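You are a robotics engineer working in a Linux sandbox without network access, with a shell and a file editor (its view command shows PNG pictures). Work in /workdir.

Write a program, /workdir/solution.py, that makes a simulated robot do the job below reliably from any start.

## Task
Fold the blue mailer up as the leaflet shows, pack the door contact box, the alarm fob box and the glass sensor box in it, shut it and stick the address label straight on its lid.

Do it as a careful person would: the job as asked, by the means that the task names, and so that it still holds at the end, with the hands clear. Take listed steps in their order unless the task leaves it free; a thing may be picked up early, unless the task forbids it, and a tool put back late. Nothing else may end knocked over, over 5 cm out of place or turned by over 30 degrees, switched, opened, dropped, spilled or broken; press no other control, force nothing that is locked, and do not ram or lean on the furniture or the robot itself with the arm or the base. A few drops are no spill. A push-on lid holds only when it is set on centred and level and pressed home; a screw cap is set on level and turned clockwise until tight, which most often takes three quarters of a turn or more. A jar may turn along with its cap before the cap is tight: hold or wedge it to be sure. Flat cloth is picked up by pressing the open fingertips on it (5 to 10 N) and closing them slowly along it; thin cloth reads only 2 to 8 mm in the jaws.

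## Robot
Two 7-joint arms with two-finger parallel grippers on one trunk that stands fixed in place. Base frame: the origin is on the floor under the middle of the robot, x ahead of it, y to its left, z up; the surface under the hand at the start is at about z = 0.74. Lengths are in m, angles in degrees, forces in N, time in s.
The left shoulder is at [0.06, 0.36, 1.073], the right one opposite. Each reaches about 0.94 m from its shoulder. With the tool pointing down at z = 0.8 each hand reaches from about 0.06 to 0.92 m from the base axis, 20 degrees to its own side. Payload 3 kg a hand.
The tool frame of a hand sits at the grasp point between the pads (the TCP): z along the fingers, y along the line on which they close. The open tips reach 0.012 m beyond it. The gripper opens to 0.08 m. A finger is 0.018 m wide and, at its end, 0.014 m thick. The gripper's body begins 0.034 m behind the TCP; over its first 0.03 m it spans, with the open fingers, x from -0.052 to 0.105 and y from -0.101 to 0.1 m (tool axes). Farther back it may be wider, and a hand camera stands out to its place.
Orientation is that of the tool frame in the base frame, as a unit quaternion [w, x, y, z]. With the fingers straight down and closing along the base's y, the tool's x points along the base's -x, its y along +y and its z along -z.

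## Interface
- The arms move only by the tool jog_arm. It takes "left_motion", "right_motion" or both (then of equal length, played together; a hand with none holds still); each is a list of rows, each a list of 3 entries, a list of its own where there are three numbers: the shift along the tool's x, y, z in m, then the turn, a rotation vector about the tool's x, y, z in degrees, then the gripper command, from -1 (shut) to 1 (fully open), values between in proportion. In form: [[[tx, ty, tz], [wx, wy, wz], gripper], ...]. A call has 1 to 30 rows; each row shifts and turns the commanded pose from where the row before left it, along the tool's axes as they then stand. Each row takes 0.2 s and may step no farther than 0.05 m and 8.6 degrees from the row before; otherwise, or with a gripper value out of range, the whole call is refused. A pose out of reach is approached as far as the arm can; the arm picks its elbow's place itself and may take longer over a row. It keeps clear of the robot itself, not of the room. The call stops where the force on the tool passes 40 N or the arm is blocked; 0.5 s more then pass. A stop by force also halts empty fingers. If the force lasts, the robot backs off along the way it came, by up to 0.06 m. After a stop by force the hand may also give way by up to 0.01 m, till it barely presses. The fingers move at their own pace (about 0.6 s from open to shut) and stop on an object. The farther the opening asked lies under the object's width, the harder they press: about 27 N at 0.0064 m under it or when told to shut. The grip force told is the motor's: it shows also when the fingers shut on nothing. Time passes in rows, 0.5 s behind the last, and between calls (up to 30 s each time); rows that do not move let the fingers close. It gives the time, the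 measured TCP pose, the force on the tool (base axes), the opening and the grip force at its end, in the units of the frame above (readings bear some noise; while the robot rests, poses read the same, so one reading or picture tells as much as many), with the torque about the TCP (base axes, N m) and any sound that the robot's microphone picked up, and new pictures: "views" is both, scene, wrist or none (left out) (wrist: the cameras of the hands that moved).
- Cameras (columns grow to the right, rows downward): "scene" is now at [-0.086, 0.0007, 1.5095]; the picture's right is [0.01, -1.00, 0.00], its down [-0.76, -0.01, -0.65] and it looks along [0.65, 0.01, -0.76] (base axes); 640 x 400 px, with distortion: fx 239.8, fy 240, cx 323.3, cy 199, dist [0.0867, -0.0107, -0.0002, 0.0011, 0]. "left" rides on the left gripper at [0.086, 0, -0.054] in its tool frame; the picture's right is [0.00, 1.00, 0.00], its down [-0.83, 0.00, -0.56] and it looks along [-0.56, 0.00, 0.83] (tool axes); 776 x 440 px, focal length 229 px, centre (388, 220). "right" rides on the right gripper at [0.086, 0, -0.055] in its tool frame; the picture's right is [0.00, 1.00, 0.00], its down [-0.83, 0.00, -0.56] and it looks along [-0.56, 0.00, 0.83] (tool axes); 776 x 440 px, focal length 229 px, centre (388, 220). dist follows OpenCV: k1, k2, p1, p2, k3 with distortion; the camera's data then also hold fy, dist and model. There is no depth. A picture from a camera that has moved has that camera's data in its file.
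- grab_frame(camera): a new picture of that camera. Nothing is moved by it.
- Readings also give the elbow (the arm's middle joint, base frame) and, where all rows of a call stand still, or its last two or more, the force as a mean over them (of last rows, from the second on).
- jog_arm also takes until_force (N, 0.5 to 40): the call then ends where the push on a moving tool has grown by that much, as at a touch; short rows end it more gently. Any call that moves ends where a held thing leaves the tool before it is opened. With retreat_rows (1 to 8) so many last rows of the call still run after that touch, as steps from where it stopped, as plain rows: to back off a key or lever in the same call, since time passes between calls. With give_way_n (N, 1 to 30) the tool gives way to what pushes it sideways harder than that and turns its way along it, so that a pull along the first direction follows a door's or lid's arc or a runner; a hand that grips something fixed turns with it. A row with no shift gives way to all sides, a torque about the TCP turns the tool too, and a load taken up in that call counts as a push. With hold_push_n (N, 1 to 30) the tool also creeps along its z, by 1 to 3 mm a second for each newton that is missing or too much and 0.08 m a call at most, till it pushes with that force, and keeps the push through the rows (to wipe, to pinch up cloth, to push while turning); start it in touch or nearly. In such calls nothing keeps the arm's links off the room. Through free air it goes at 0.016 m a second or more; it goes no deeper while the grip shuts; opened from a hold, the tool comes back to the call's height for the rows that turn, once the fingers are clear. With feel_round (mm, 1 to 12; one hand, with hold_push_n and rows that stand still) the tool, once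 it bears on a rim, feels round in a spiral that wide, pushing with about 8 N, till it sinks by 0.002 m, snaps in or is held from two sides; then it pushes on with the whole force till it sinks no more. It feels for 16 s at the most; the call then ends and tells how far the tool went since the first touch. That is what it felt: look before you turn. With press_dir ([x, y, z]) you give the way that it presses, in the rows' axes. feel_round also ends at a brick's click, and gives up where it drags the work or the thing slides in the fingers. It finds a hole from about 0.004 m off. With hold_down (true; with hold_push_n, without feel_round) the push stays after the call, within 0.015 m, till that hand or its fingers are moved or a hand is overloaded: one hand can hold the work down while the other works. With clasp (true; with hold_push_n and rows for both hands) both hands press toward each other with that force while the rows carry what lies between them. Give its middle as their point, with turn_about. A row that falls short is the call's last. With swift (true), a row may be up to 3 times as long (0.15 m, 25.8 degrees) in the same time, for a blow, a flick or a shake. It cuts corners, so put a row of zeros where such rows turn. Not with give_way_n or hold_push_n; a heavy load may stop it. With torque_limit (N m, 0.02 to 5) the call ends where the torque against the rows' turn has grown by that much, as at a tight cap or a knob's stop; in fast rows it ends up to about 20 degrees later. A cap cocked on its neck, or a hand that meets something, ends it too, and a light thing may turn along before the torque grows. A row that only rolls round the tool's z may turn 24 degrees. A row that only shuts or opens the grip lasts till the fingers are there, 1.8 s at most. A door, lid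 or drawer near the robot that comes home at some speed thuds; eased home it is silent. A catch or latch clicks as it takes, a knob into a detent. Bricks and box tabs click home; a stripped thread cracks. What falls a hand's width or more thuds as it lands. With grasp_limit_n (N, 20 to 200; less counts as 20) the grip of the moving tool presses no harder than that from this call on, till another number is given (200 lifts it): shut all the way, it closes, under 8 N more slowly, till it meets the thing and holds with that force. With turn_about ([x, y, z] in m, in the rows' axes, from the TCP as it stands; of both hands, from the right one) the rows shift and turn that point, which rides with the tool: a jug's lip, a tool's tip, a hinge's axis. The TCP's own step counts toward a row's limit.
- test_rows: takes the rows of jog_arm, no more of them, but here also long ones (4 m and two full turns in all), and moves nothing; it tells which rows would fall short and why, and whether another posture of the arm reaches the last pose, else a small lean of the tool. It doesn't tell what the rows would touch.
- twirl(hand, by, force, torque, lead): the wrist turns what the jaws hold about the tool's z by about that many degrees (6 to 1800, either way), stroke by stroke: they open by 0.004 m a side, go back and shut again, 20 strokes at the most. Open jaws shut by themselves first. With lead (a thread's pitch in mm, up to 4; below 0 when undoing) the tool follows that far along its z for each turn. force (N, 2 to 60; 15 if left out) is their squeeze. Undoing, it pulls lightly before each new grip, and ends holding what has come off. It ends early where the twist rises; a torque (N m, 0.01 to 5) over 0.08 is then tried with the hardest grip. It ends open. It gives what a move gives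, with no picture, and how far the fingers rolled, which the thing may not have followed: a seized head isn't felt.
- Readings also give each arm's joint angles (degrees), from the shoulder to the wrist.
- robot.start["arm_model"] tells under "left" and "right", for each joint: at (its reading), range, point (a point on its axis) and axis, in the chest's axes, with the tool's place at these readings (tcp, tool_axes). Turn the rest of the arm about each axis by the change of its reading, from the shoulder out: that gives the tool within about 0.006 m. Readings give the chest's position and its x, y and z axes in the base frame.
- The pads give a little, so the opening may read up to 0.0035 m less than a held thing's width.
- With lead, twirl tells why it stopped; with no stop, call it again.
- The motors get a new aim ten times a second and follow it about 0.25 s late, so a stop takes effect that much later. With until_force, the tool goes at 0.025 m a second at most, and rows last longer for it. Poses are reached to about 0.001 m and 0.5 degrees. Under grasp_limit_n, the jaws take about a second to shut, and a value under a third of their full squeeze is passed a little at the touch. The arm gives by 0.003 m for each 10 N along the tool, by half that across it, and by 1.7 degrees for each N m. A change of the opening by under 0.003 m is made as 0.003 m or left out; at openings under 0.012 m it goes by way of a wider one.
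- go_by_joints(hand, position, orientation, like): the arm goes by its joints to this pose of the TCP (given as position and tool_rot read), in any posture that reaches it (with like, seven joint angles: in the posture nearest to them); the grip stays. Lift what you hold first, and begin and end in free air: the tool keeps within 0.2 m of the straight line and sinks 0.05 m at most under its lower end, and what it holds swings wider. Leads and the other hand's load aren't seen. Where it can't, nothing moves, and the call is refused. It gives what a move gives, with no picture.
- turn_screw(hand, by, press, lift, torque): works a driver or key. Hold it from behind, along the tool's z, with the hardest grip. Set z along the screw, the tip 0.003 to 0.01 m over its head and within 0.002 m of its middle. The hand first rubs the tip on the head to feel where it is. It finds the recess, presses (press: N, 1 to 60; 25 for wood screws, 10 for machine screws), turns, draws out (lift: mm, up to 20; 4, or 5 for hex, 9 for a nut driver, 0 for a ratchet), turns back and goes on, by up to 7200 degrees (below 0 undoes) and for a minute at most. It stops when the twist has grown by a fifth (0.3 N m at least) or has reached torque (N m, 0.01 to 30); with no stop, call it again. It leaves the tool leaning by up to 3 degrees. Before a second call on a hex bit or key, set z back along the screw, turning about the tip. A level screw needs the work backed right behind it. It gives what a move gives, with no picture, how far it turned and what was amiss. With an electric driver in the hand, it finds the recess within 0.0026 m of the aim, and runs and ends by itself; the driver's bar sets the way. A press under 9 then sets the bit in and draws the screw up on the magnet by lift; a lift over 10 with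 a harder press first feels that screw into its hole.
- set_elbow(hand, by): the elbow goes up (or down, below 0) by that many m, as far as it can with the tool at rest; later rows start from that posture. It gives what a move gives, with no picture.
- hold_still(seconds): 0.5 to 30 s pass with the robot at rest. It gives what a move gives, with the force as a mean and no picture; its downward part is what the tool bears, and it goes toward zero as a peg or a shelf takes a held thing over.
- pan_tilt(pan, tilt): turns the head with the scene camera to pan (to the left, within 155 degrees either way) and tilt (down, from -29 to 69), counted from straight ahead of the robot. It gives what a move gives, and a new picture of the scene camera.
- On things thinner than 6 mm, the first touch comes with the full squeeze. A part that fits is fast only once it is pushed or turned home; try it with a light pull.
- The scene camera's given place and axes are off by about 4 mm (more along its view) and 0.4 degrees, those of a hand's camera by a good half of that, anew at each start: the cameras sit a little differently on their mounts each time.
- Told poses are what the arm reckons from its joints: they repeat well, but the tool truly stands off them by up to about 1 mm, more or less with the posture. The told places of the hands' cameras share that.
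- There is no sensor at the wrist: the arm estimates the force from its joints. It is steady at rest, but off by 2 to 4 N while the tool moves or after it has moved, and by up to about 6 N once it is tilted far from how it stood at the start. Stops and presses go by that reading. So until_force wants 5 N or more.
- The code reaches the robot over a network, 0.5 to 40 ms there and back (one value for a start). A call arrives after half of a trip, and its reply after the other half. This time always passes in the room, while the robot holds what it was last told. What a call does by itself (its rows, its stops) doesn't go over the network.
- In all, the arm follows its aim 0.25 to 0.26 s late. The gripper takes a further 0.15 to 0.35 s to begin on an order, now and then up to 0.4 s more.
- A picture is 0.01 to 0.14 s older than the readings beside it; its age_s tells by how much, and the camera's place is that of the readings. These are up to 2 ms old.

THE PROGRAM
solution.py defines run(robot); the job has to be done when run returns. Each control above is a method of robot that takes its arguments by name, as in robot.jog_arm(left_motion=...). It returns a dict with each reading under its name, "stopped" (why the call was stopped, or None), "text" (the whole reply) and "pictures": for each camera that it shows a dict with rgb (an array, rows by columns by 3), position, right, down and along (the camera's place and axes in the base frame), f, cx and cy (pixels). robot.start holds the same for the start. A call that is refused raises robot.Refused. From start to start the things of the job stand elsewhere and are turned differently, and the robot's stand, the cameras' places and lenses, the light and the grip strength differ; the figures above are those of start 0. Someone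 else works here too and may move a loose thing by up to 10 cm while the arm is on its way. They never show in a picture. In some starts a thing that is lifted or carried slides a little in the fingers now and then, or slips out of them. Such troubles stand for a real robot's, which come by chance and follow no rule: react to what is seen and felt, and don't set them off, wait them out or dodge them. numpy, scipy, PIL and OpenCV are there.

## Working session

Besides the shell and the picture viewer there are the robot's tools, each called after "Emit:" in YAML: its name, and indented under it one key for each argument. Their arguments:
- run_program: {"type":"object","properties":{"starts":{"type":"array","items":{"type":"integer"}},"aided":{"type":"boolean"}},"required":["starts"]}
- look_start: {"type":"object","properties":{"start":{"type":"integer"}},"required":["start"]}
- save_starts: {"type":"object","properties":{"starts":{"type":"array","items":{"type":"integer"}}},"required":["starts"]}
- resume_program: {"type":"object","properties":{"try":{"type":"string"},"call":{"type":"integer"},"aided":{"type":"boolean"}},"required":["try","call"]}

Start 0 reads:
clock: 0.0
left_position: [0.4848, 0.2207, 1.0437]
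left_tool_rot: [0.0, -0.001, 1.0, -0.001]
left_contact_force: [0.0, 0.0, 0.0]
left_ft_torque: [0.0, 0.0, 0.0]
left_width: 0.08
left_grip_force: 0.0
left_joint angles: [8.7, -15.6, 9.1, 139.8, 3.0, 55.6, 15.8]
left_elbow: [0.0509, 0.348, 1.3989]
right_position: [0.5347, -0.1489, 1.0361]
right_tool_rot: [0.001, 0.001, 1.0, -0.001]
right_contact_force: [0.0, 0.0, 0.0]
right_ft_torque: [0.0, 0.0, 0.0]
right_width: 0.08
right_grip_force: 0.2
right_joint angles: [19.4, -2.6, 4.6, 127.1, 0.1, 55.5, 23.9]
right_elbow: [0.122, -0.3309, 1.392]
chest position: [0.0, -0.0, 1.0729]
chest axes: [[1.0, 0.0, 0.0], [0.0, 1.0, 0.0], [0.0, 0.0, 1.0]]
head pan, tilt: [0.5, 49.8]
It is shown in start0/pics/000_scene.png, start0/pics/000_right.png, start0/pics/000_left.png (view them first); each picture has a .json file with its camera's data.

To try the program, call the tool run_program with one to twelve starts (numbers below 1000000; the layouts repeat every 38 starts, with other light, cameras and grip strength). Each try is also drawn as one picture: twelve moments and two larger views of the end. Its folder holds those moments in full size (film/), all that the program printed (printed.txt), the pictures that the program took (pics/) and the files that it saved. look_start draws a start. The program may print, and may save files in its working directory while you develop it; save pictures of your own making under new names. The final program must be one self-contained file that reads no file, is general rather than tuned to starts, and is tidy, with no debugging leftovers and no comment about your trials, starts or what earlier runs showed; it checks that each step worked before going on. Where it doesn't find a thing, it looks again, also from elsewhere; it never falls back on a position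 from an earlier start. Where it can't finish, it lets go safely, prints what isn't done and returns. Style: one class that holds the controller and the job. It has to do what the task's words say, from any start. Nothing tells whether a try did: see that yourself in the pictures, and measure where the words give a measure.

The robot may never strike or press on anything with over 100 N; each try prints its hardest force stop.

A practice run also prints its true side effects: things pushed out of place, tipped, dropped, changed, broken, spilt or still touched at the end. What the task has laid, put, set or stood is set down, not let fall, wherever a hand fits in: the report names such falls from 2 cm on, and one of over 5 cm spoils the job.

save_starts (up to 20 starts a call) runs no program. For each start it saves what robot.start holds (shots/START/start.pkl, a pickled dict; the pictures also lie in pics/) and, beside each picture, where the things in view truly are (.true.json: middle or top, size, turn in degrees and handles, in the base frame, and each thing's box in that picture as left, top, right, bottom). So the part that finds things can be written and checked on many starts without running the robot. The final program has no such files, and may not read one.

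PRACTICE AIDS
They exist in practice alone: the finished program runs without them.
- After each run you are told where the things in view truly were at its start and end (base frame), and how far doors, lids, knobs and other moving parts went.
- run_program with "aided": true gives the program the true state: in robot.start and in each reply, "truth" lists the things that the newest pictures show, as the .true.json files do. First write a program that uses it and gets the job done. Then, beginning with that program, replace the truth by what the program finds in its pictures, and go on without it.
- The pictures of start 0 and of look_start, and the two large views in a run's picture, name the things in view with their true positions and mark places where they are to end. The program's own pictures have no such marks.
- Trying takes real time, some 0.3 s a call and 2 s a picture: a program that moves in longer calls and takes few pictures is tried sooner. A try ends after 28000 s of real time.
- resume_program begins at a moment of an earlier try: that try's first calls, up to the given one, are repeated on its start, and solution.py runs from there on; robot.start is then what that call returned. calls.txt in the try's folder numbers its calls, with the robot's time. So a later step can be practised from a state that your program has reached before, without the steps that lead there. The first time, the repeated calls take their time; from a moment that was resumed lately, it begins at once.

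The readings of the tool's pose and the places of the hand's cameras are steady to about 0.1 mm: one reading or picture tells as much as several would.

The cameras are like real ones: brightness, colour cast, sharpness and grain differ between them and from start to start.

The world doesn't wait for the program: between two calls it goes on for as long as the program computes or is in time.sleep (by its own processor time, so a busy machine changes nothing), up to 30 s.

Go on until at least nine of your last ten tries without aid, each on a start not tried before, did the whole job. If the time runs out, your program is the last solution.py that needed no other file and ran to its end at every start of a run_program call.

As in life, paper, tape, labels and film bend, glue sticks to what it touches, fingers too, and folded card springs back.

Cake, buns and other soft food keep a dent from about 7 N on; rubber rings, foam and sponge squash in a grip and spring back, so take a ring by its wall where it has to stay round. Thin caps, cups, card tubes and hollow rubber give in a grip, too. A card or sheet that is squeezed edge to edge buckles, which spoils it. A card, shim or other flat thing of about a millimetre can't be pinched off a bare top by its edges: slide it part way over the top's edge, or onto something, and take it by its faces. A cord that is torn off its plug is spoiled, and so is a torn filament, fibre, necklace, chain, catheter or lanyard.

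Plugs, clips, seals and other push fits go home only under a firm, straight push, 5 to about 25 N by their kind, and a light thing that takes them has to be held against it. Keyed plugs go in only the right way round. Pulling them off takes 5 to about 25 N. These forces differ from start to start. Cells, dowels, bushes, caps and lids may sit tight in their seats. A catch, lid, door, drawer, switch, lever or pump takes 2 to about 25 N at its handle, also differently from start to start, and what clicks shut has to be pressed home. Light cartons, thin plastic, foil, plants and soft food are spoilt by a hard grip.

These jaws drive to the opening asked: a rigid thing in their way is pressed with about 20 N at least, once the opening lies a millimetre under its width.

```bash
cd /workdir; ls -laR . | head -50; cat start0/pics/*.json; nproc; free -g; python3 -V
```

```text
.:
total 16
drwxr-xr-x  4 agent agent 4096 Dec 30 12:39 .
drwxr-xr-x 22 root  root  4096 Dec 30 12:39 ..
drwxr-xr-x  2 agent agent 4096 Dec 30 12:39 pics
drwxr-xr-x  3 agent agent 4096 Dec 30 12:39 start0

./pics:
total 8
drwxr-xr-x 2 agent agent 4096 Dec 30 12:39 .
drwxr-xr-x 4 agent agent 4096 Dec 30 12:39 ..

./start0:
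total 12
drwxr-xr-x 3 agent agent 4096 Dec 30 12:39 .
drwxr-xr-x 4 agent agent 4096 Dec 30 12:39 ..
drwxr-xr-x 2 agent agent 4096 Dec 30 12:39 pics

./start0/pics:
total 1428
drwxr-xr-x 2 agent agent   4096 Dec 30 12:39 .
drwxr-xr-x 3 agent agent   4096 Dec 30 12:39 ..
-rw-r--r-- 1 agent agent    196 Jan  1  1970 000_left.json
-rw-r--r-- 1 agent agent 531824 Jan  1  1970 000_left.png
-rw-r--r-- 1 agent agent    196 Jan  1  1970 000_right.json
-rw-r--r-- 1 agent agent 554545 Jan  1  1970 000_right.png
-rw-r--r-- 1 agent agent    273 Jan  1  1970 000_scene.json
-rw-r--r-- 1 agent agent 350793 Jan  1  1970 000_scene.png
{"position": [0.3985, 0.2207, 1.0975], "right": [-0.0017, 1.0, -0.0007], "down": [0.8266, 0.0017, 0.5627], "along": [0.5627, 0.0003, -0.8266], "f": 229.1, "cx": 388.0, "cy": 220.0, "age_s": 0.031}{"position": [0.4486, -0.149, 1.0911], "right": [0.0009, 1.0, -0.0007], "down": [0.8259, -0.0003, 0.5638], "along": [0.5638, -0.001, -0.8259], "f": 229.1, "cx": 388.0, "cy": 220.0, "age_s": 0.051}{"position": [-0.086, 0.0007, 1.5095], "right": [0.0093, -1.0, 0.0], "down": [-0.7638, -0.0071, -0.6454], "along": [0.6453, 0.006, -0.7639], "f": 239.8, "cx": 323.3, "cy": 199.0, "fy": 240.0, "dist": [0.0867, -0.0107, -0.0002, 0.0011, 0], "model": "radial", "age_s": 0.027}2
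               total        used        free      shared  buff/cache   available
Mem:               3           0           3           0           0           3
Swap:              0           0           0
Python 3.13.15
```

View /workdir/start0/pics/000_scene.png

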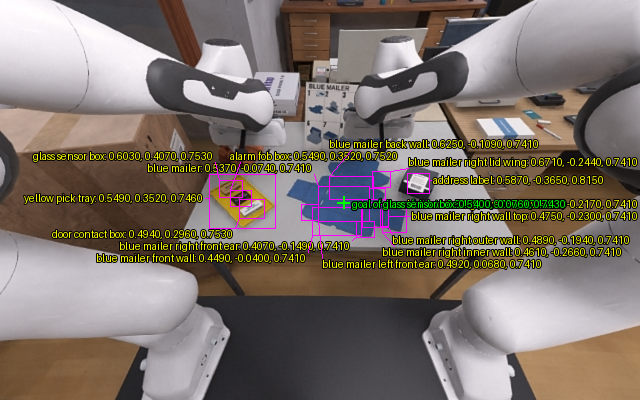

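View /workdir/start0/pics/000_right.png

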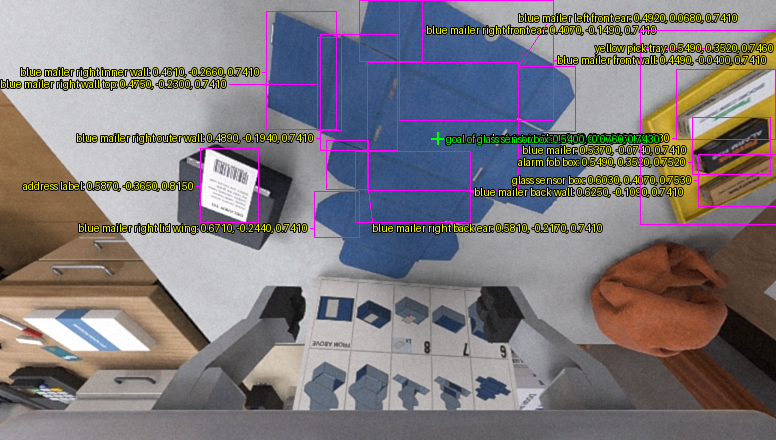

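View /workdir/start0/pics/000_left.png

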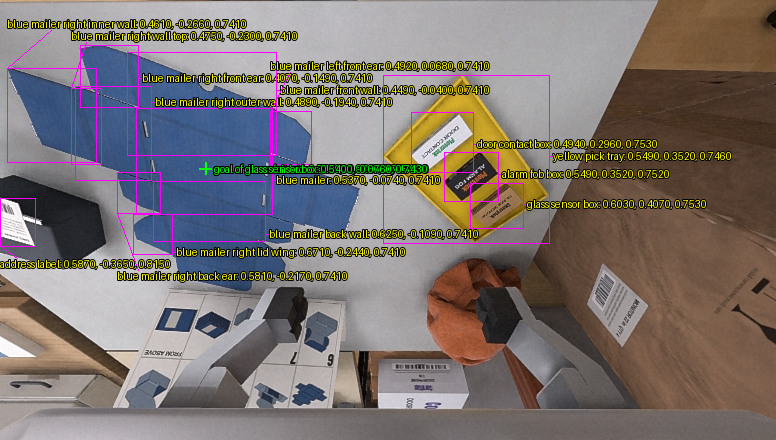

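Emit:
save_starts:
  starts: [0,1,2,3,4,5,6,7,8,9,10,11,12,13,14,15,16,17,18,19]

```text
shots/0: start.pkl, pics/000_scene.true.json, pics/000_right.true.json, pics/000_left.true.json
shots/1: start.pkl, pics/000_scene.true.json, pics/000_right.true.json, pics/000_left.true.json
shots/2: start.pkl, pics/000_scene.true.json, pics/000_right.true.json, pics/000_left.true.json
shots/3: start.pkl, pics/000_scene.true.json, pics/000_right.true.json, pics/000_left.true.json
shots/4: start.pkl, pics/000_scene.true.json, pics/000_right.true.json, pics/000_left.true.json
shots/5: start.pkl, pics/000_scene.true.json, pics/000_right.true.json, pics/000_left.true.json
shots/6: start.pkl, pics/000_scene.true.json, pics/000_right.true.json, pics/000_left.true.json
shots/7: start.pkl, pics/000_scene.true.json, pics/000_right.true.json, pics/000_left.true.json
shots/8: start.pkl, pics/000_scene.true.json, pics/000_right.true.json, pics/000_left.true.json
shots/9: start.pkl, pics/000_scene.true.json, pics/000_right.true.json, pics/000_left.true.json
shots/10: start.pkl, pics/000_scene.true.json, pics/000_right.true.json, pics/000_left.true.json
shots/11: start.pkl, pics/000_scene.true.json, pics/000_right.true.json, pics/000_left.true.json
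shots/12: start.pkl, pics/000_scene.true.json, pics/000_right.true.json, pics/000_left.true.json
shots/13: start.pkl, pics/000_scene.true.json, pics/000_right.true.json, pics/000_left.true.json
shots/14: start.pkl, pics/000_scene.true.json, pics/000_right.true.json, pics/000_left.true.json
shots/15: start.pkl, pics/000_scene.true.json, pics/000_right.true.json, pics/000_left.true.json
shots/16: start.pkl, pics/000_scene.true.json, pics/000_right.true.json, pics/000_left.true.json
shots/17: start.pkl, pics/000_scene.true.json, pics/000_right.true.json, pics/000_left.true.json
shots/18: start.pkl, pics/000_scene.true.json, pics/000_right.true.json, pics/000_left.true.json
shots/19: start.pkl, pics/000_scene.true.json, pics/000_right.true.json, pics/000_left.true.json
```

Emit:
look_start:
  start: 1

```text
clock: 0.0
left_position: [0.5438, 0.2572, 1.032]
left_tool_rot: [0.0, 0.0, 1.0, 0.0]
left_contact_force: [0.0, 0.0, 0.0]
left_ft_torque: [0.0, 0.0, 0.0]
left_width: 0.08
left_grip_force: 0.0
left_joint angles: [5.6, -6.5, 6.3, 132.2, 0.9, 54.3, 11.3]
left_elbow: [0.1049, 0.347, 1.3959]
right_position: [0.4776, -0.2299, 1.0635]
right_tool_rot: [0.0, 0.0, 1.0, 0.0]
right_contact_force: [0.0, 0.0, 0.0]
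right_ft_torque: [0.0, 0.0, 0.0]
right_width: 0.08
right_grip_force: 0.0
right_joint angles: [8.6, -18.6, 8.3, 139.6, 3.1, 58.9, 14.8]
right_elbow: [0.0348, -0.3521, 1.399]
chest position: [0.0, 0.0001, 1.0729]
chest axes: [[1.0, 0.0, 0.0], [0.0, 1.0, 0.0], [0.0, 0.0, 1.0]]
head pan, tilt: [-2.4, 50.6]
pictures: runs/002_start1/pics/000_scene.png, runs/002_start1/pics/000_right.png, runs/002_start1/pics/000_left.png
```

```bash
cd /workdir; ls shots/0 shots/0/pics; python3 -c "
import json
d=json.load(open('shots/0/pics/000_scene.true.json'))
print(type(d))
for t in (d if isinstance(d,list) else d.items()): print(t)
import pickle
s=pickle.load(open('shots/0/start.pkl','rb'))
for k,v in s.items():
    if k!='pictures': print(k,v)
"
```

```text
shots/0:
pics
start.pkl

shots/0/pics:
000_left.json
000_left.png
000_left.true.json
000_right.json
000_right.png
000_right.true.json
000_scene.json
000_scene.png
000_scene.true.json
<class 'dict'>
('time_s', 0.0)
('things', [{'name': 'blue mailer', 'centre': [0.537, -0.074, 0.741], 'size': [0.186, 0.118, 0.003], 'yaw': -111.0, 'tilt': 0, 'foot_top_z': [0.74, 0.743], 'box': [318, 186, 369, 221]}, {'name': 'door contact box', 'centre': [0.494, 0.296, 0.753], 'size': [0.085, 0.036, 0.018], 'yaw': -47.0, 'tilt': 0, 'foot_top_z': [0.744, 0.762], 'box': [239, 199, 264, 218]}, {'name': 'blue mailer inside', 'top': [0.54, -0.076, 0.743], 'size': [0.142, 0.091], 'yaw': -111.0}, {'name': 'alarm fob box', 'centre': [0.549, 0.352, 0.752], 'size': [0.07, 0.044, 0.017], 'yaw': -44.0, 'tilt': 0, 'foot_top_z': [0.744, 0.761], 'box': [230, 190, 251, 206]}, {'name': 'glass sensor box', 'centre': [0.603, 0.407, 0.753], 'size': [0.075, 0.042, 0.018], 'yaw': -41.0, 'tilt': 0, 'foot_top_z': [0.744, 0.762], 'box': [219, 180, 242, 197]}, {'name': 'address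 label', 'centre': [0.587, -0.365, 0.815], 'size': [0.06, 0.09, 0.0], 'yaw': -119.0, 'tilt': 0, 'foot_top_z': [0.814, 0.816], 'box': [407, 173, 429, 193]}, {'name': 'blue mailer right outer wall', 'centre': [0.489, -0.194, 0.741], 'moves': 'turns', 'axis': [-0.93, 0.37, 0.0], 'pivot': [0.502, -0.161, 0.741], 'now': -0.0, 'shut_open': [90.0, 0.0], 'box': [362, 199, 388, 227]}, {'name': 'blue mailer right back ear', 'centre': [0.581, -0.217, 0.741], 'handles': [[0.57, -0.234, 0.741]], 'moves': 'turns', 'axis': [-0.93, 0.37, 0.0], 'pivot': [0.592, -0.193, 0.741], 'now': 0.0, 'shut_open': [90.0, 0.0], 'box': [369, 188, 385, 202]}, {'name': 'blue mailer back wall', 'centre': [0.625, -0.109, 0.741], 'moves': 'turns', 'axis': [-0.37, -0.93, 0.0], 'pivot': [0.591, -0.096, 0.741], 'now': -0.0, 'shut_open': [90.0, 0.0], 'box': [329, 176, 373, 199]}, {'name': 'blue mailer right wall top', 'centre': [0.475, -0.23, 0.741], 'moves': 'turns', 'axis': [-0.93, 0.37, 0.0], 'pivot': [0.477, -0.227, 0.741], 'now': 0.0, 'shut_open': [90.0, 0.0], 'box': [380, 204, 388, 226]}, {'name': 'blue mailer right front ear', 'centre': [0.407, -0.149, 0.741], 'handles': [[0.403, -0.169, 0.741]], 'moves': 'turns', 'axis': [-0.93, 0.37, 0.0], 'pivot': [0.415, -0.123, 0.741], 'now': -0.0, 'shut_open': [90.0, 0.0], 'box': [356, 221, 374, 237]}, {'name': 'blue mailer right inner wall', 'centre': [0.461, -0.266, 0.741], 'handles': [[0.451, -0.291, 0.741]], 'moves': 'turns', 'axis': [-0.93, 0.37, 0.0], 'pivot': [0.474, -0.233, 0.741], 'now': 0.0, 'shut_open': [90.0, 0.0], 'box': [382, 205, 406, 232]}, {'name': 'blue mailer front wall', 'centre': [0.449, -0.04, 0.741], 'moves': 'turns', 'axis': [0.37, 0.93, 0.0], 'pivot': [0.482, -0.053, 0.741], 'now': 0.0, 'shut_open': [90.0, 0.0], 'box': [312, 207, 361, 235]},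 {'name': 'yellow pick tray', 'centre': [0.549, 0.352, 0.746], 'size': [0.15, 0.25, 0.012], 'yaw': -44.0, 'tilt': 0, 'foot_top_z': [0.74, 0.752], 'box': [209, 174, 275, 228]}, {'name': 'blue mailer right lid wing', 'centre': [0.671, -0.244, 0.741], 'handles': [[0.672, -0.273, 0.741]], 'moves': 'turns', 'axis': [-0.93, 0.37, 0.0], 'pivot': [0.68, -0.218, 0.741], 'now': 0.0, 'shut_open': [90.0, 0.0], 'box': [372, 171, 390, 187]}, {'name': 'blue mailer left front ear', 'centre': [0.492, 0.068, 0.741], 'handles': [[0.503, 0.086, 0.741]], 'moves': 'turns', 'axis': [0.93, -0.37, 0.0], 'pivot': [0.481, 0.044, 0.741], 'now': -0.0, 'shut_open': [90.0, 0.0], 'box': [301, 204, 318, 220]}])
stopped None
text clock: 0.0
left_position: [0.4848, 0.2207, 1.0437]
left_tool_rot: [0.0, -0.001, 1.0, -0.001]
left_contact_force: [0.0, 0.0, 0.0]
left_ft_torque: [0.0, 0.0, 0.0]
left_width: 0.08
left_grip_force: 0.0
left_joint angles: [8.7, -15.6, 9.1, 139.8, 3.0, 55.6, 15.8]
left_elbow: [0.0509, 0.348, 1.3989]
right_position: [0.5347, -0.1489, 1.0361]
right_tool_rot: [0.001, 0.001, 1.0, -0.001]
right_contact_force: [0.0, 0.0, 0.0]
right_ft_torque: [0.0, 0.0, 0.0]
right_width: 0.08
right_grip_force: 0.2
right_joint angles: [19.4, -2.6, 4.6, 127.1, 0.1, 55.5, 23.9]
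right_elbow: [0.122, -0.3309, 1.392]
chest position: [0.0, -0.0, 1.0729]
chest axes: [[1.0, 0.0, 0.0], [0.0, 1.0, 0.0], [0.0, 0.0, 1.0]]
head pan, tilt: [0.5, 49.8]
clock 0.0
left_position [0.4848, 0.2207, 1.0437]
left_tool_rot [0.0, -0.001, 1.0, -0.001]
left_contact_force [0.0, 0.0, 0.0]
left_ft_torque [0.0, 0.0, 0.0]
left_width 0.08
left_grip_force 0.0
left_joint angles [8.7, -15.6, 9.1, 139.8, 3.0, 55.6, 15.8]
left_elbow [0.0509, 0.348, 1.3989]
right_position [0.5347, -0.1489, 1.0361]
right_tool_rot [0.001, 0.001, 1.0, -0.001]
right_contact_force [0.0, 0.0, 0.0]
right_ft_torque [0.0, 0.0, 0.0]
right_width 0.08
right_grip_force 0.2
right_joint angles [19.4, -2.6, 4.6, 127.1, 0.1, 55.5, 23.9]
right_elbow [0.122, -0.3309, 1.392]
chest position [0.0, -0.0, 1.0729]
chest axes [[1.0, 0.0, 0.0], [0.0, 1.0, 0.0], [0.0, 0.0, 1.0]]
head pan, tilt [0.5, 49.8]
arm_model {'left': {'at': [8.68, -15.62, 9.13, 139.81, 3.03, 55.63, 15.84], 'range': [[-164.0, 164.0], [-99.0, 99.0], [-164.0, 164.0], [6.0, 174.0], [-164.0, 164.0], [-33.0, 179.0], [-209.0, 119.0]], 'point': [[0.06, 0.36, 0.0], [0.06, 0.36, 0.0], [-0.0241, 0.3728, 0.3043], [0.0515, 0.3481, 0.3263], [0.4001, 0.2449, 0.1776], [0.4001, 0.2449, 0.1776], [0.4848, 0.2209, 0.0707]], 'axis': [[0.0, 0.0, -1.0], [0.151, 0.9885, 0.0], [0.2661, -0.0406, -0.9631], [0.3001, 0.953, 0.0427], [-0.7944, 0.2249, 0.5642], [0.2718, 0.9624, -0.0009], [-0.0002, 0.001, 1.0]], 'slides': [False, False, False, False, False, False, False], 'tcp': [0.4848, 0.2208, -0.0293], 'tool_axes': [[-1.0, -0.0013, -0.0002], [-0.0013, 1.0, -0.001], [0.0002, -0.001, -1.0]]}, 'right': {'at': [19.39, -2.61, 4.56, 127.07, 0.15, 55.48, 23.93], 'range': [[-164.0, 164.0], [-99.0, 99.0], [-164.0, 164.0], [6.0, 174.0], [-164.0, 164.0], [-33.0, 179.0], [-209.0, 119.0]], 'point':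 [[0.06, -0.36, 0.0], [0.06, -0.36, 0.0], [0.0464, -0.3648, 0.3157], [0.1218, -0.3313, 0.3194], [0.454, -0.1844, 0.1701], [0.454, -0.1844, 0.1701], [0.5346, -0.1489, 0.0632]], 'axis': [[0.0, 0.0, 1.0], [-0.332, 0.9433, 0.0], [-0.0429, -0.0151, 0.999], [-0.4059, 0.9139, -0.0036], [0.7543, 0.3327, -0.566], [-0.4046, 0.9145, -0.0015], [0.0014, -0.001, -1.0]], 'slides': [False, False, False, False, False, False, False], 'tcp': [0.5347, -0.149, -0.0368], 'tool_axes': [[-1.0, 0.0012, -0.0014], [0.0012, 1.0, -0.001], [0.0014, -0.001, -1.0]]}}
```

View /workdir/shots/0/pics/000_right.png

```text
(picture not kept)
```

View /workdir/shots/0/pics/000_scene.png

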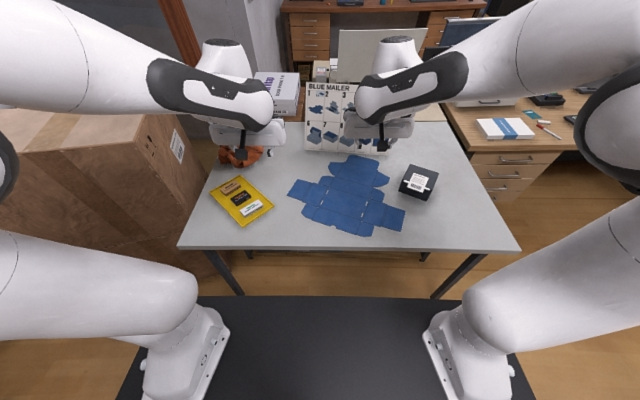

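```bash
cd /workdir; cat > summ.py <<'E'
import json,sys,glob,os
for s in sorted(int(x) for x in os.listdir('shots')):
    T={}
    for c in ('scene','left','right'):
        for t in json.load(open(f'shots/{s}/pics/000_{c}.true.json'))['things']:
            T.setdefault(t['name'],t)
    print('---',s)
    for n,t in T.items():
        if 'moves' in t: continue
        print('  ',n,t.get('centre',t.get('top')),t['size'],t['yaw'],t.get('foot_top_z'))
E
python3 summ.py
```

```text
--- 0
   blue mailer [0.537, -0.074, 0.741] [0.186, 0.118, 0.003] -111.0 [0.74, 0.743]
   door contact box [0.494, 0.296, 0.753] [0.085, 0.036, 0.018] -47.0 [0.744, 0.762]
   blue mailer inside [0.54, -0.076, 0.743] [0.142, 0.091] -111.0 None
   alarm fob box [0.549, 0.352, 0.752] [0.07, 0.044, 0.017] -44.0 [0.744, 0.761]
   glass sensor box [0.603, 0.407, 0.753] [0.075, 0.042, 0.018] -41.0 [0.744, 0.762]
   address label [0.587, -0.365, 0.815] [0.06, 0.09, 0.0] -119.0 [0.814, 0.816]
   yellow pick tray [0.549, 0.352, 0.746] [0.15, 0.25, 0.012] -44.0 [0.74, 0.752]
--- 1
   blue mailer [0.513, -0.159, 0.741] [0.186, 0.118, 0.003] -61.0 [0.74, 0.743]
   door contact box [0.5, 0.361, 0.753] [0.085, 0.036, 0.018] -162.0 [0.744, 0.762]
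   blue mailer inside [0.517, -0.157, 0.743] [0.142, 0.091] -61.0 None
   alarm fob box [0.528, 0.289, 0.752] [0.07, 0.044, 0.017] -159.0 [0.744, 0.761]
   glass sensor box [0.555, 0.216, 0.753] [0.075, 0.042, 0.018] -156.0 [0.744, 0.762]
   address label [0.585, -0.48, 0.815] [0.06, 0.09, 0.0] -99.0 [0.814, 0.816]
   yellow pick tray [0.528, 0.289, 0.746] [0.15, 0.25, 0.012] -159.0 [0.74, 0.752]
--- 2
   blue mailer [0.543, 0.088, 0.741] [0.186, 0.118, 0.003] -109.0 [0.74, 0.743]
   door contact box [0.523, 0.52, 0.753] [0.085, 0.036, 0.018] -111.0 [0.744, 0.762]
   blue mailer inside [0.547, 0.087, 0.743] [0.142, 0.091] -109.0 None
   alarm fob box [0.597, 0.496, 0.752] [0.07, 0.044, 0.017] -108.0 [0.744, 0.761]
   glass sensor box [0.671, 0.472, 0.753] [0.075, 0.042, 0.018] -105.0 [0.744, 0.762]
   address label [0.55, -0.27, 0.815] [0.06, 0.09, 0.0] -72.0 [0.814, 0.816]
   yellow pick tray [0.597, 0.496, 0.746] [0.15, 0.25, 0.012] -108.0 [0.74, 0.752]
--- 3
   blue mailer [0.533, 0.107, 0.741] [0.186, 0.118, 0.003] -105.0 [0.74, 0.743]
   door contact box [0.604, 0.435, 0.753] [0.085, 0.036, 0.018] 18.0 [0.744, 0.762]
   blue mailer inside [0.537, 0.106, 0.743] [0.142, 0.091] -105.0 None
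   alarm fob box [0.577, 0.508, 0.752] [0.07, 0.044, 0.017] 21.0 [0.744, 0.761]
   glass sensor box [0.549, 0.581, 0.753] [0.075, 0.042, 0.018] 24.0 [0.744, 0.762]
   address label [0.589, -0.293, 0.815] [0.06, 0.09, 0.0] -114.0 [0.814, 0.816]
   yellow pick tray [0.577, 0.508, 0.746] [0.15, 0.25, 0.012] 21.0 [0.74, 0.752]
--- 4
   blue mailer [0.461, -0.162, 0.741] [0.186, 0.118, 0.003] -104.0 [0.74, 0.743]
   door contact box [0.498, 0.29, 0.753] [0.085, 0.036, 0.018] -100.0 [0.744, 0.762]
   blue mailer inside [0.465, -0.163, 0.743] [0.142, 0.091] -104.0 None
   alarm fob box [0.575, 0.28, 0.752] [0.07, 0.044, 0.017] -97.0 [0.744, 0.761]
   glass sensor box [0.653, 0.27, 0.753] [0.075, 0.042, 0.018] -94.0 [0.744, 0.762]
   address label [0.58, -0.468, 0.815] [0.06, 0.09, 0.0] -104.0 [0.814, 0.816]
   label feeder [0.617, -0.477, 0.777] [0.12, 0.118, 0.075] -104.0 [0.74, 0.815]
   yellow pick tray [0.575, 0.28, 0.746] [0.15, 0.25, 0.012] -97.0 [0.74, 0.752]
--- 5
   blue mailer [0.527, -0.077, 0.741] [0.186, 0.118, 0.003] -98.0 [0.74, 0.743]
   door contact box [0.606, 0.401, 0.753] [0.085, 0.036, 0.018] 148.0 [0.744, 0.762]
   blue mailer inside [0.531, -0.078, 0.743] [0.142, 0.091] -98.0 None
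   alarm fob box [0.568, 0.333, 0.752] [0.07, 0.044, 0.017] 151.0 [0.744, 0.761]
   glass sensor box [0.53, 0.265, 0.753] [0.075, 0.042, 0.018] 154.0 [0.744, 0.762]
   address label [0.601, -0.421, 0.815] [0.06, 0.09, 0.0] -83.0 [0.814, 0.816]
   yellow pick tray [0.568, 0.333, 0.746] [0.15, 0.25, 0.012] 151.0 [0.74, 0.752]
   label feeder [0.639, -0.417, 0.777] [0.12, 0.118, 0.075] -83.0 [0.74, 0.815]
--- 6
   blue mailer [0.577, 0.05, 0.741] [0.186, 0.118, 0.003] -96.0 [0.74, 0.743]
   door contact box [0.662, 0.456, 0.753] [0.085, 0.036, 0.018] 54.0 [0.744, 0.762]
   blue mailer inside [0.581, 0.05, 0.743] [0.142, 0.091] -96.0 None
   alarm fob box [0.596, 0.498, 0.752] [0.07, 0.044, 0.017] 57.0 [0.744, 0.761]
   glass sensor box [0.53, 0.54, 0.753] [0.075, 0.042, 0.018] 61.0 [0.744, 0.762]
   address label [0.652, -0.241, 0.815] [0.06, 0.09, 0.0] -111.0 [0.814, 0.816]
   yellow pick tray [0.596, 0.498, 0.746] [0.15, 0.25, 0.012] 57.0 [0.74, 0.752]
--- 7
   blue mailer [0.492, -0.126, 0.741] [0.186, 0.118, 0.003] -100.0 [0.74, 0.743]
   door contact box [0.393, 0.283, 0.753] [0.085, 0.036, 0.018] -86.0 [0.744, 0.762]
   blue mailer inside [0.496, -0.127, 0.743] [0.142, 0.091] -100.0 None
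   alarm fob box [0.471, 0.293, 0.752] [0.07, 0.044, 0.017] -83.0 [0.744, 0.761]
   glass sensor box [0.548, 0.302, 0.753] [0.075, 0.042, 0.018] -80.0 [0.744, 0.762]
   address label [0.49, -0.493, 0.815] [0.06, 0.09, 0.0] -85.0 [0.814, 0.816]
   yellow pick tray [0.471, 0.293, 0.746] [0.15, 0.25, 0.012] -83.0 [0.74, 0.752]
--- 8
   blue mailer [0.431, 0.038, 0.741] [0.186, 0.118, 0.003] -111.0 [0.74, 0.743]
   door contact box [0.452, 0.527, 0.753] [0.085, 0.036, 0.018] 178.0 [0.744, 0.762]
   blue mailer inside [0.435, 0.037, 0.743] [0.142, 0.091] -111.0 None
   alarm fob box [0.454, 0.449, 0.752] [0.07, 0.044, 0.017] -179.0 [0.744, 0.761]
   glass sensor box [0.455, 0.371, 0.753] [0.075, 0.042, 0.018] -176.0 [0.744, 0.762]
   address label [0.469, -0.342, 0.815] [0.06, 0.09, 0.0] -61.0 [0.814, 0.816]
   yellow pick tray [0.454, 0.449, 0.746] [0.15, 0.25, 0.012] -179.0 [0.74, 0.752]
--- 9
   blue mailer [0.524, -0.081, 0.741] [0.186, 0.118, 0.003] -115.0 [0.74, 0.743]
   door contact box [0.612, 0.285, 0.753] [0.085, 0.036, 0.018] 89.0 [0.744, 0.762]
   blue mailer inside [0.528, -0.083, 0.743] [0.142, 0.091] -115.0 None
   alarm fob box [0.534, 0.282, 0.752] [0.07, 0.044, 0.017] 92.0 [0.744, 0.761]
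   glass sensor box [0.456, 0.279, 0.753] [0.075, 0.042, 0.018] 95.0 [0.744, 0.762]
   address label [0.603, -0.429, 0.815] [0.06, 0.09, 0.0] -65.0 [0.814, 0.816]
   yellow pick tray [0.534, 0.282, 0.746] [0.15, 0.25, 0.012] 92.0 [0.74, 0.752]
--- 10
   blue mailer [0.49, -0.038, 0.741] [0.186, 0.118, 0.003] -74.0 [0.74, 0.743]
   door contact box [0.491, 0.461, 0.753] [0.085, 0.036, 0.018] 166.0 [0.744, 0.762]
   blue mailer inside [0.494, -0.037, 0.743] [0.142, 0.091] -74.0 None
   alarm fob box [0.477, 0.384, 0.752] [0.07, 0.044, 0.017] 170.0 [0.744, 0.761]
   glass sensor box [0.463, 0.307, 0.753] [0.075, 0.042, 0.018] 173.0 [0.744, 0.762]
   address label [0.475, -0.381, 0.815] [0.06, 0.09, 0.0] -94.0 [0.814, 0.816]
--- 11
   blue mailer [0.558, -0.083, 0.741] [0.186, 0.118, 0.003] -122.0 [0.74, 0.743]
   door contact box [0.723, 0.266, 0.753] [0.085, 0.036, 0.018] 3.0 [0.744, 0.762]
   blue mailer inside [0.561, -0.085, 0.743] [0.142, 0.091] -122.0 None
   alarm fob box [0.714, 0.343, 0.752] [0.07, 0.044, 0.017] 7.0 [0.744, 0.761]
   glass sensor box [0.705, 0.421, 0.753] [0.075, 0.042, 0.018] 10.0 [0.744, 0.762]
   address label [0.581, -0.433, 0.815] [0.06, 0.09, 0.0] -87.0 [0.814, 0.816]
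   label feeder [0.619, -0.431, 0.777] [0.12, 0.118, 0.075] -87.0 [0.74, 0.815]
--- 12
   blue mailer [0.468, -0.073, 0.741] [0.186, 0.118, 0.003] -90.0 [0.74, 0.743]
   door contact box [0.514, 0.309, 0.753] [0.085, 0.036, 0.018] 4.0 [0.744, 0.762]
   blue mailer inside [0.472, -0.073, 0.743] [0.142, 0.091] -90.0 None
   alarm fob box [0.505, 0.387, 0.752] [0.07, 0.044, 0.017] 7.0 [0.744, 0.761]
   glass sensor box [0.496, 0.464, 0.753] [0.075, 0.042, 0.018] 10.0 [0.744, 0.762]
   address label [0.395, -0.405, 0.815] [0.06, 0.09, 0.0] -70.0 [0.814, 0.816]
   yellow pick tray [0.505, 0.387, 0.746] [0.15, 0.25, 0.012] 7.0 [0.74, 0.752]
--- 13
   blue mailer [0.466, -0.038, 0.741] [0.186, 0.118, 0.003] -96.0 [0.74, 0.743]
   door contact box [0.523, 0.457, 0.753] [0.085, 0.036, 0.018] 162.0 [0.744, 0.762]
   blue mailer inside [0.47, -0.038, 0.743] [0.142, 0.091] -96.0 None
   alarm fob box [0.502, 0.381, 0.752] [0.07, 0.044, 0.017] 165.0 [0.744, 0.761]
   glass sensor box [0.481, 0.306, 0.753] [0.075, 0.042, 0.018] 168.0 [0.744, 0.762]
   address label [0.483, -0.368, 0.815] [0.06, 0.09, 0.0] -89.0 [0.814, 0.816]
   yellow pick tray [0.502, 0.381, 0.746] [0.15, 0.25, 0.012] 165.0 [0.74, 0.752]
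--- 14
   blue mailer [0.558, -0.049, 0.741] [0.186, 0.118, 0.003] -60.0 [0.74, 0.743]
   door contact box [0.498, 0.456, 0.753] [0.085, 0.036, 0.018] -162.0 [0.744, 0.762]
   blue mailer inside [0.561, -0.047, 0.743] [0.142, 0.091] -60.0 None
   alarm fob box [0.527, 0.383, 0.752] [0.07, 0.044, 0.017] -159.0 [0.744, 0.761]
   glass sensor box [0.555, 0.311, 0.753] [0.075, 0.042, 0.018] -156.0 [0.744, 0.762]
   address label [0.593, -0.39, 0.815] [0.06, 0.09, 0.0] -85.0 [0.814, 0.816]
   yellow pick tray [0.527, 0.383, 0.746] [0.15, 0.25, 0.012] -159.0 [0.74, 0.752]
   label feeder [0.631, -0.387, 0.777] [0.12, 0.118, 0.075] -85.0 [0.74, 0.815]
--- 15
   blue mailer [0.478, 0.04, 0.741] [0.186, 0.118, 0.003] -108.0 [0.74, 0.743]
   door contact box [0.447, 0.417, 0.753] [0.085, 0.036, 0.018] -68.0 [0.744, 0.762]
   blue mailer inside [0.482, 0.039, 0.743] [0.142, 0.091] -108.0 None
   alarm fob box [0.518, 0.45, 0.752] [0.07, 0.044, 0.017] -65.0 [0.744, 0.761]
   glass sensor box [0.589, 0.483, 0.753] [0.075, 0.042, 0.018] -62.0 [0.744, 0.762]
   address label [0.49, -0.335, 0.815] [0.06, 0.09, 0.0] -77.0 [0.814, 0.816]
   yellow pick tray [0.518, 0.45, 0.746] [0.15, 0.25, 0.012] -65.0 [0.74, 0.752]
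--- 16
   blue mailer [0.478, 0.041, 0.741] [0.186, 0.118, 0.003] -84.0 [0.74, 0.743]
   door contact box [0.481, 0.505, 0.753] [0.085, 0.036, 0.018] -128.0 [0.744, 0.762]
   blue mailer inside [0.482, 0.041, 0.743] [0.142, 0.091] -84.0 None
   alarm fob box [0.544, 0.46, 0.752] [0.07, 0.044, 0.017] -125.0 [0.744, 0.761]
   glass sensor box [0.608, 0.415, 0.753] [0.075, 0.042, 0.018] -122.0 [0.744, 0.762]
   address label [0.532, -0.315, 0.815] [0.06, 0.09, 0.0] -58.0 [0.814, 0.816]
   yellow pick tray [0.544, 0.46, 0.746] [0.15, 0.25, 0.012] -125.0 [0.74, 0.752]
--- 17
   blue mailer [0.597, -0.14, 0.741] [0.186, 0.118, 0.003] -111.0 [0.74, 0.743]
   door contact box [0.644, 0.242, 0.753] [0.085, 0.036, 0.018] 43.0 [0.744, 0.762]
   blue mailer inside [0.601, -0.141, 0.743] [0.142, 0.091] -111.0 None
   alarm fob box [0.587, 0.296, 0.752] [0.07, 0.044, 0.017] 46.0 [0.744, 0.761]
   glass sensor box [0.531, 0.35, 0.753] [0.075, 0.042, 0.018] 49.0 [0.744, 0.762]
   address label [0.647, -0.49, 0.815] [0.06, 0.09, 0.0] -83.0 [0.814, 0.816]
   yellow pick tray [0.587, 0.296, 0.746] [0.15, 0.25, 0.012] 46.0 [0.74, 0.752]
--- 18
   blue mailer [0.581, 0.091, 0.741] [0.186, 0.118, 0.003] -79.0 [0.74, 0.743]
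   door contact box [0.573, 0.464, 0.753] [0.085, 0.036, 0.018] -98.0 [0.744, 0.762]
   blue mailer inside [0.585, 0.092, 0.743] [0.142, 0.091] -79.0 None
   alarm fob box [0.651, 0.458, 0.752] [0.07, 0.044, 0.017] -95.0 [0.744, 0.761]
   glass sensor box [0.729, 0.451, 0.753] [0.075, 0.042, 0.018] -91.0 [0.744, 0.762]
   address label [0.644, -0.32, 0.815] [0.06, 0.09, 0.0] -76.0 [0.814, 0.816]
   yellow pick tray [0.651, 0.458, 0.746] [0.15, 0.25, 0.012] -95.0 [0.74, 0.752]
--- 19
   blue mailer [0.506, -0.048, 0.741] [0.186, 0.118, 0.003] -77.0 [0.74, 0.743]
   door contact box [0.481, 0.382, 0.753] [0.085, 0.036, 0.018] -112.0 [0.744, 0.762]
   blue mailer inside [0.51, -0.047, 0.743] [0.142, 0.091] -77.0 None
   alarm fob box [0.555, 0.358, 0.752] [0.07, 0.044, 0.017] -109.0 [0.744, 0.761]
   glass sensor box [0.629, 0.333, 0.753] [0.075, 0.042, 0.018] -106.0 [0.744, 0.762]
   address label [0.539, -0.377, 0.815] [0.06, 0.09, 0.0] -69.0 [0.814, 0.816]
   yellow pick tray [0.555, 0.358, 0.746] [0.15, 0.25, 0.012] -109.0 [0.74, 0.752]
```

Emit:
save_starts:
  starts: [20,21,22,23,24,25,26,27,28,29,30,31,32,33,34,35,36,37]

```text
shots/20: start.pkl, pics/000_scene.true.json, pics/000_right.true.json, pics/000_left.true.json
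shots/21: start.pkl, pics/000_scene.true.json, pics/000_right.true.json, pics/000_left.true.json
shots/22: start.pkl, pics/000_scene.true.json, pics/000_right.true.json, pics/000_left.true.json
shots/23: start.pkl, pics/000_scene.true.json, pics/000_right.true.json, pics/000_left.true.json
shots/24: start.pkl, pics/000_scene.true.json, pics/000_right.true.json, pics/000_left.true.json
shots/25: start.pkl, pics/000_scene.true.json, pics/000_right.true.json, pics/000_left.true.json
shots/26: start.pkl, pics/000_scene.true.json, pics/000_right.true.json, pics/000_left.true.json
shots/27: start.pkl, pics/000_scene.true.json, pics/000_right.true.json, pics/000_left.true.json
shots/28: start.pkl, pics/000_scene.true.json, pics/000_right.true.json, pics/000_left.true.json
shots/29: start.pkl, pics/000_scene.true.json, pics/000_right.true.json, pics/000_left.true.json
shots/30: start.pkl, pics/000_scene.true.json, pics/000_right.true.json, pics/000_left.true.json
shots/31: start.pkl, pics/000_scene.true.json, pics/000_right.true.json, pics/000_left.true.json
shots/32: start.pkl, pics/000_scene.true.json, pics/000_right.true.json, pics/000_left.true.json
shots/33: start.pkl, pics/000_scene.true.json, pics/000_right.true.json, pics/000_left.true.json
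shots/34: start.pkl, pics/000_scene.true.json, pics/000_right.true.json, pics/000_left.true.json
shots/35: start.pkl, pics/000_scene.true.json, pics/000_right.true.json, pics/000_left.true.json
shots/36: start.pkl, pics/000_scene.true.json, pics/000_right.true.json, pics/000_left.true.json
shots/37: start.pkl, pics/000_scene.true.json, pics/000_right.true.json, pics/000_left.true.json
```

```bash
cd /workdir; cat > summ.py <<'E'
import json,sys,glob,os,pickle
for s in sorted(int(x) for x in os.listdir('shots')):
    T={}
    for c in ('scene','left','right'):
        for t in json.load(open(f'shots/{s}/pics/000_{c}.true.json'))['things']:
            T.setdefault(t['name'],t)
    def f(n):
        t=T.get(n)
        return '--' if not t else '%.2f %.2f %4d'%(t['centre'][0],t['centre'][1],t['yaw'])
    st=pickle.load(open(f'shots/{s}/start.pkl','rb'))
    print(s,'M',f('blue mailer'),'| fob',f('alarm fob box'),'| lab',f('address label'),'|',T['blue mailer']['foot_top_z'][0],st['chest position'],[n for n in T if not n.startswith('blue') and n not in('door contact box','alarm fob box','glass sensor box','address label','yellow pick tray','label feeder')])
E
python3 summ.py
python3 -c "
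from PIL import Image
import numpy as np
ims=[np.array(Image.open(f'shots/{s}/pics/000_scene.png').convert('RGB'))[60:290,130:530] for s in range(20)]
Image.fromarray(np.vstack([np.hstack(ims[i*4:i*4+4]) for i in range(5)])).save('m0.png')
"
```

```text
0 M 0.54 -0.07 -111 | fob 0.55 0.35  -44 | lab 0.59 -0.36 -119 | 0.74 [0.0, -0.0, 1.0729] []
1 M 0.51 -0.16  -61 | fob 0.53 0.29 -159 | lab 0.58 -0.48  -99 | 0.74 [0.0, 0.0001, 1.0729] []
2 M 0.54 0.09 -109 | fob 0.60 0.50 -108 | lab 0.55 -0.27  -72 | 0.74 [0.0003, -0.0, 1.0732] []
3 M 0.53 0.11 -105 | fob 0.58 0.51   21 | lab 0.59 -0.29 -114 | 0.74 [0.0002, 0.0001, 1.073] []
4 M 0.46 -0.16 -104 | fob 0.57 0.28  -97 | lab 0.58 -0.47 -104 | 0.74 [0.0, -0.0002, 1.073] []
5 M 0.53 -0.08  -98 | fob 0.57 0.33  151 | lab 0.60 -0.42  -83 | 0.74 [-0.0001, 0.0001, 1.073] []
6 M 0.58 0.05  -96 | fob 0.60 0.50   57 | lab 0.65 -0.24 -111 | 0.74 [0.0, -0.0001, 1.0731] []
7 M 0.49 -0.13 -100 | fob 0.47 0.29  -83 | lab 0.49 -0.49  -85 | 0.74 [0.0001, 0.0, 1.0729] []
8 M 0.43 0.04 -111 | fob 0.45 0.45 -179 | lab 0.47 -0.34  -61 | 0.74 [-0.0, -0.0001, 1.0729] []
9 M 0.52 -0.08 -115 | fob 0.53 0.28   92 | lab 0.60 -0.43  -65 | 0.74 [-0.0001, 0.0, 1.0729] []
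10 M 0.49 -0.04  -74 | fob 0.48 0.38  170 | lab 0.47 -0.38  -94 | 0.74 [0.0001, -0.0, 1.0732] []
11 M 0.56 -0.08 -122 | fob 0.71 0.34    7 | lab 0.58 -0.43  -87 | 0.74 [0.0, 0.0001, 1.0729] []
12 M 0.47 -0.07  -90 | fob 0.51 0.39    7 | lab 0.40 -0.41  -70 | 0.74 [0.0001, -0.0002, 1.0729] []
13 M 0.47 -0.04  -96 | fob 0.50 0.38  165 | lab 0.48 -0.37  -89 | 0.74 [0.0, -0.0, 1.073] []
14 M 0.56 -0.05  -60 | fob 0.53 0.38 -159 | lab 0.59 -0.39  -85 | 0.74 [0.0001, 0.0, 1.0731] []
15 M 0.48 0.04 -108 | fob 0.52 0.45  -65 | lab 0.49 -0.34  -77 | 0.74 [-0.0001, 0.0, 1.0729] []
16 M 0.48 0.04  -84 | fob 0.54 0.46 -125 | lab 0.53 -0.32  -58 | 0.74 [0.0001, 0.0, 1.073] []
17 M 0.60 -0.14 -111 | fob 0.59 0.30   46 | lab 0.65 -0.49  -83 | 0.74 [-0.0001, -0.0, 1.0729] []
18 M 0.58 0.09  -79 | fob 0.65 0.46  -95 | lab 0.64 -0.32  -76 | 0.74 [-0.0002, -0.0002, 1.0731] []
19 M 0.51 -0.05  -77 | fob 0.56 0.36 -109 | lab 0.54 -0.38  -69 | 0.74 [0.0001, -0.0, 1.073] []
20 M 0.54 0.03 -110 | fob 0.50 0.43   17 | lab 0.56 -0.26 -107 | 0.74 [-0.0001, 0.0001, 1.0728] []
21 M 0.37 -0.01  -80 | fob 0.43 0.44  136 | lab 0.47 -0.32 -116 | 0.74 [-0.0001, 0.0002, 1.0729] []
22 M 0.44 -0.01  -77 | fob 0.44 0.40   85 | lab 0.42 -0.35 -107 | 0.74 [-0.0, -0.0002, 1.0729] []
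23 M 0.48 -0.04  -86 | fob 0.59 0.37  165 | lab 0.49 -0.38  -76 | 0.74 [0.0001, 0.0001, 1.0731] []
24 M 0.39 0.04 -113 | fob 0.48 0.49 -152 | lab 0.47 -0.28  -75 | 0.74 [-0.0001, 0.0002, 1.0731] []
25 M 0.56 -0.03 -138 | fob 0.52 0.29  173 | lab 0.54 -0.49 -101 | 0.74 [0.0, -0.0001, 1.0731] []
26 M 0.45 0.01 -133 | fob 0.47 0.36   71 | lab 0.52 -0.41  -66 | 0.74 [0.0, 0.0001, 1.0731] []
27 M 0.48 -0.08  -67 | fob 0.55 0.28  -86 | lab 0.59 -0.40  -73 | 0.74 [-0.0, 0.0, 1.0731] []
28 M 0.50 -0.02  -70 | fob 0.51 0.40   -9 | lab 0.47 -0.40  -64 | 0.74 [-0.0, 0.0002, 1.0728] []
29 M 0.57 0.04  -93 | fob 0.58 0.45 -169 | lab 0.61 -0.35 -119 | 0.74 [-0.0001, -0.0, 1.073] []
30 M 0.52 -0.07  -72 | fob 0.59 0.35  154 | lab 0.59 -0.39 -117 | 0.74 [0.0001, -0.0001, 1.0729] []
31 M 0.44 -0.11  -74 | fob 0.42 0.31   22 | lab 0.51 -0.46 -125 | 0.74 [-0.0001, -0.0001, 1.073] ['orange t-shirt']
32 M 0.49 -0.07  -70 | fob 0.59 0.36   31 | lab 0.52 -0.41  -64 | 0.74 [-0.0001, -0.0, 1.073] []
33 M 0.55 0.04  -57 | fob 0.61 0.42   78 | lab 0.62 -0.26 -104 | 0.74 [0.0001, -0.0, 1.0728] []
34 M 0.56 0.05 -103 | fob 0.54 0.49   39 | lab 0.66 -0.29 -123 | 0.74 [0.0, 0.0, 1.073] []
35 M 0.56 -0.06  -72 | fob 0.51 0.34  123 | lab 0.54 -0.47  -73 | 0.74 [-0.0001, -0.0, 1.073] []
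36 M 0.50 -0.02  -72 | fob 0.44 0.36  -96 | lab 0.45 -0.34  -90 | 0.74 [-0.0, -0.0001, 1.0731] []
37 M 0.57 -0.01 -118 | fob 0.52 0.46   27 | lab 0.54 -0.32 -125 | 0.74 [0.0003, 0.0001, 1.073] []
```

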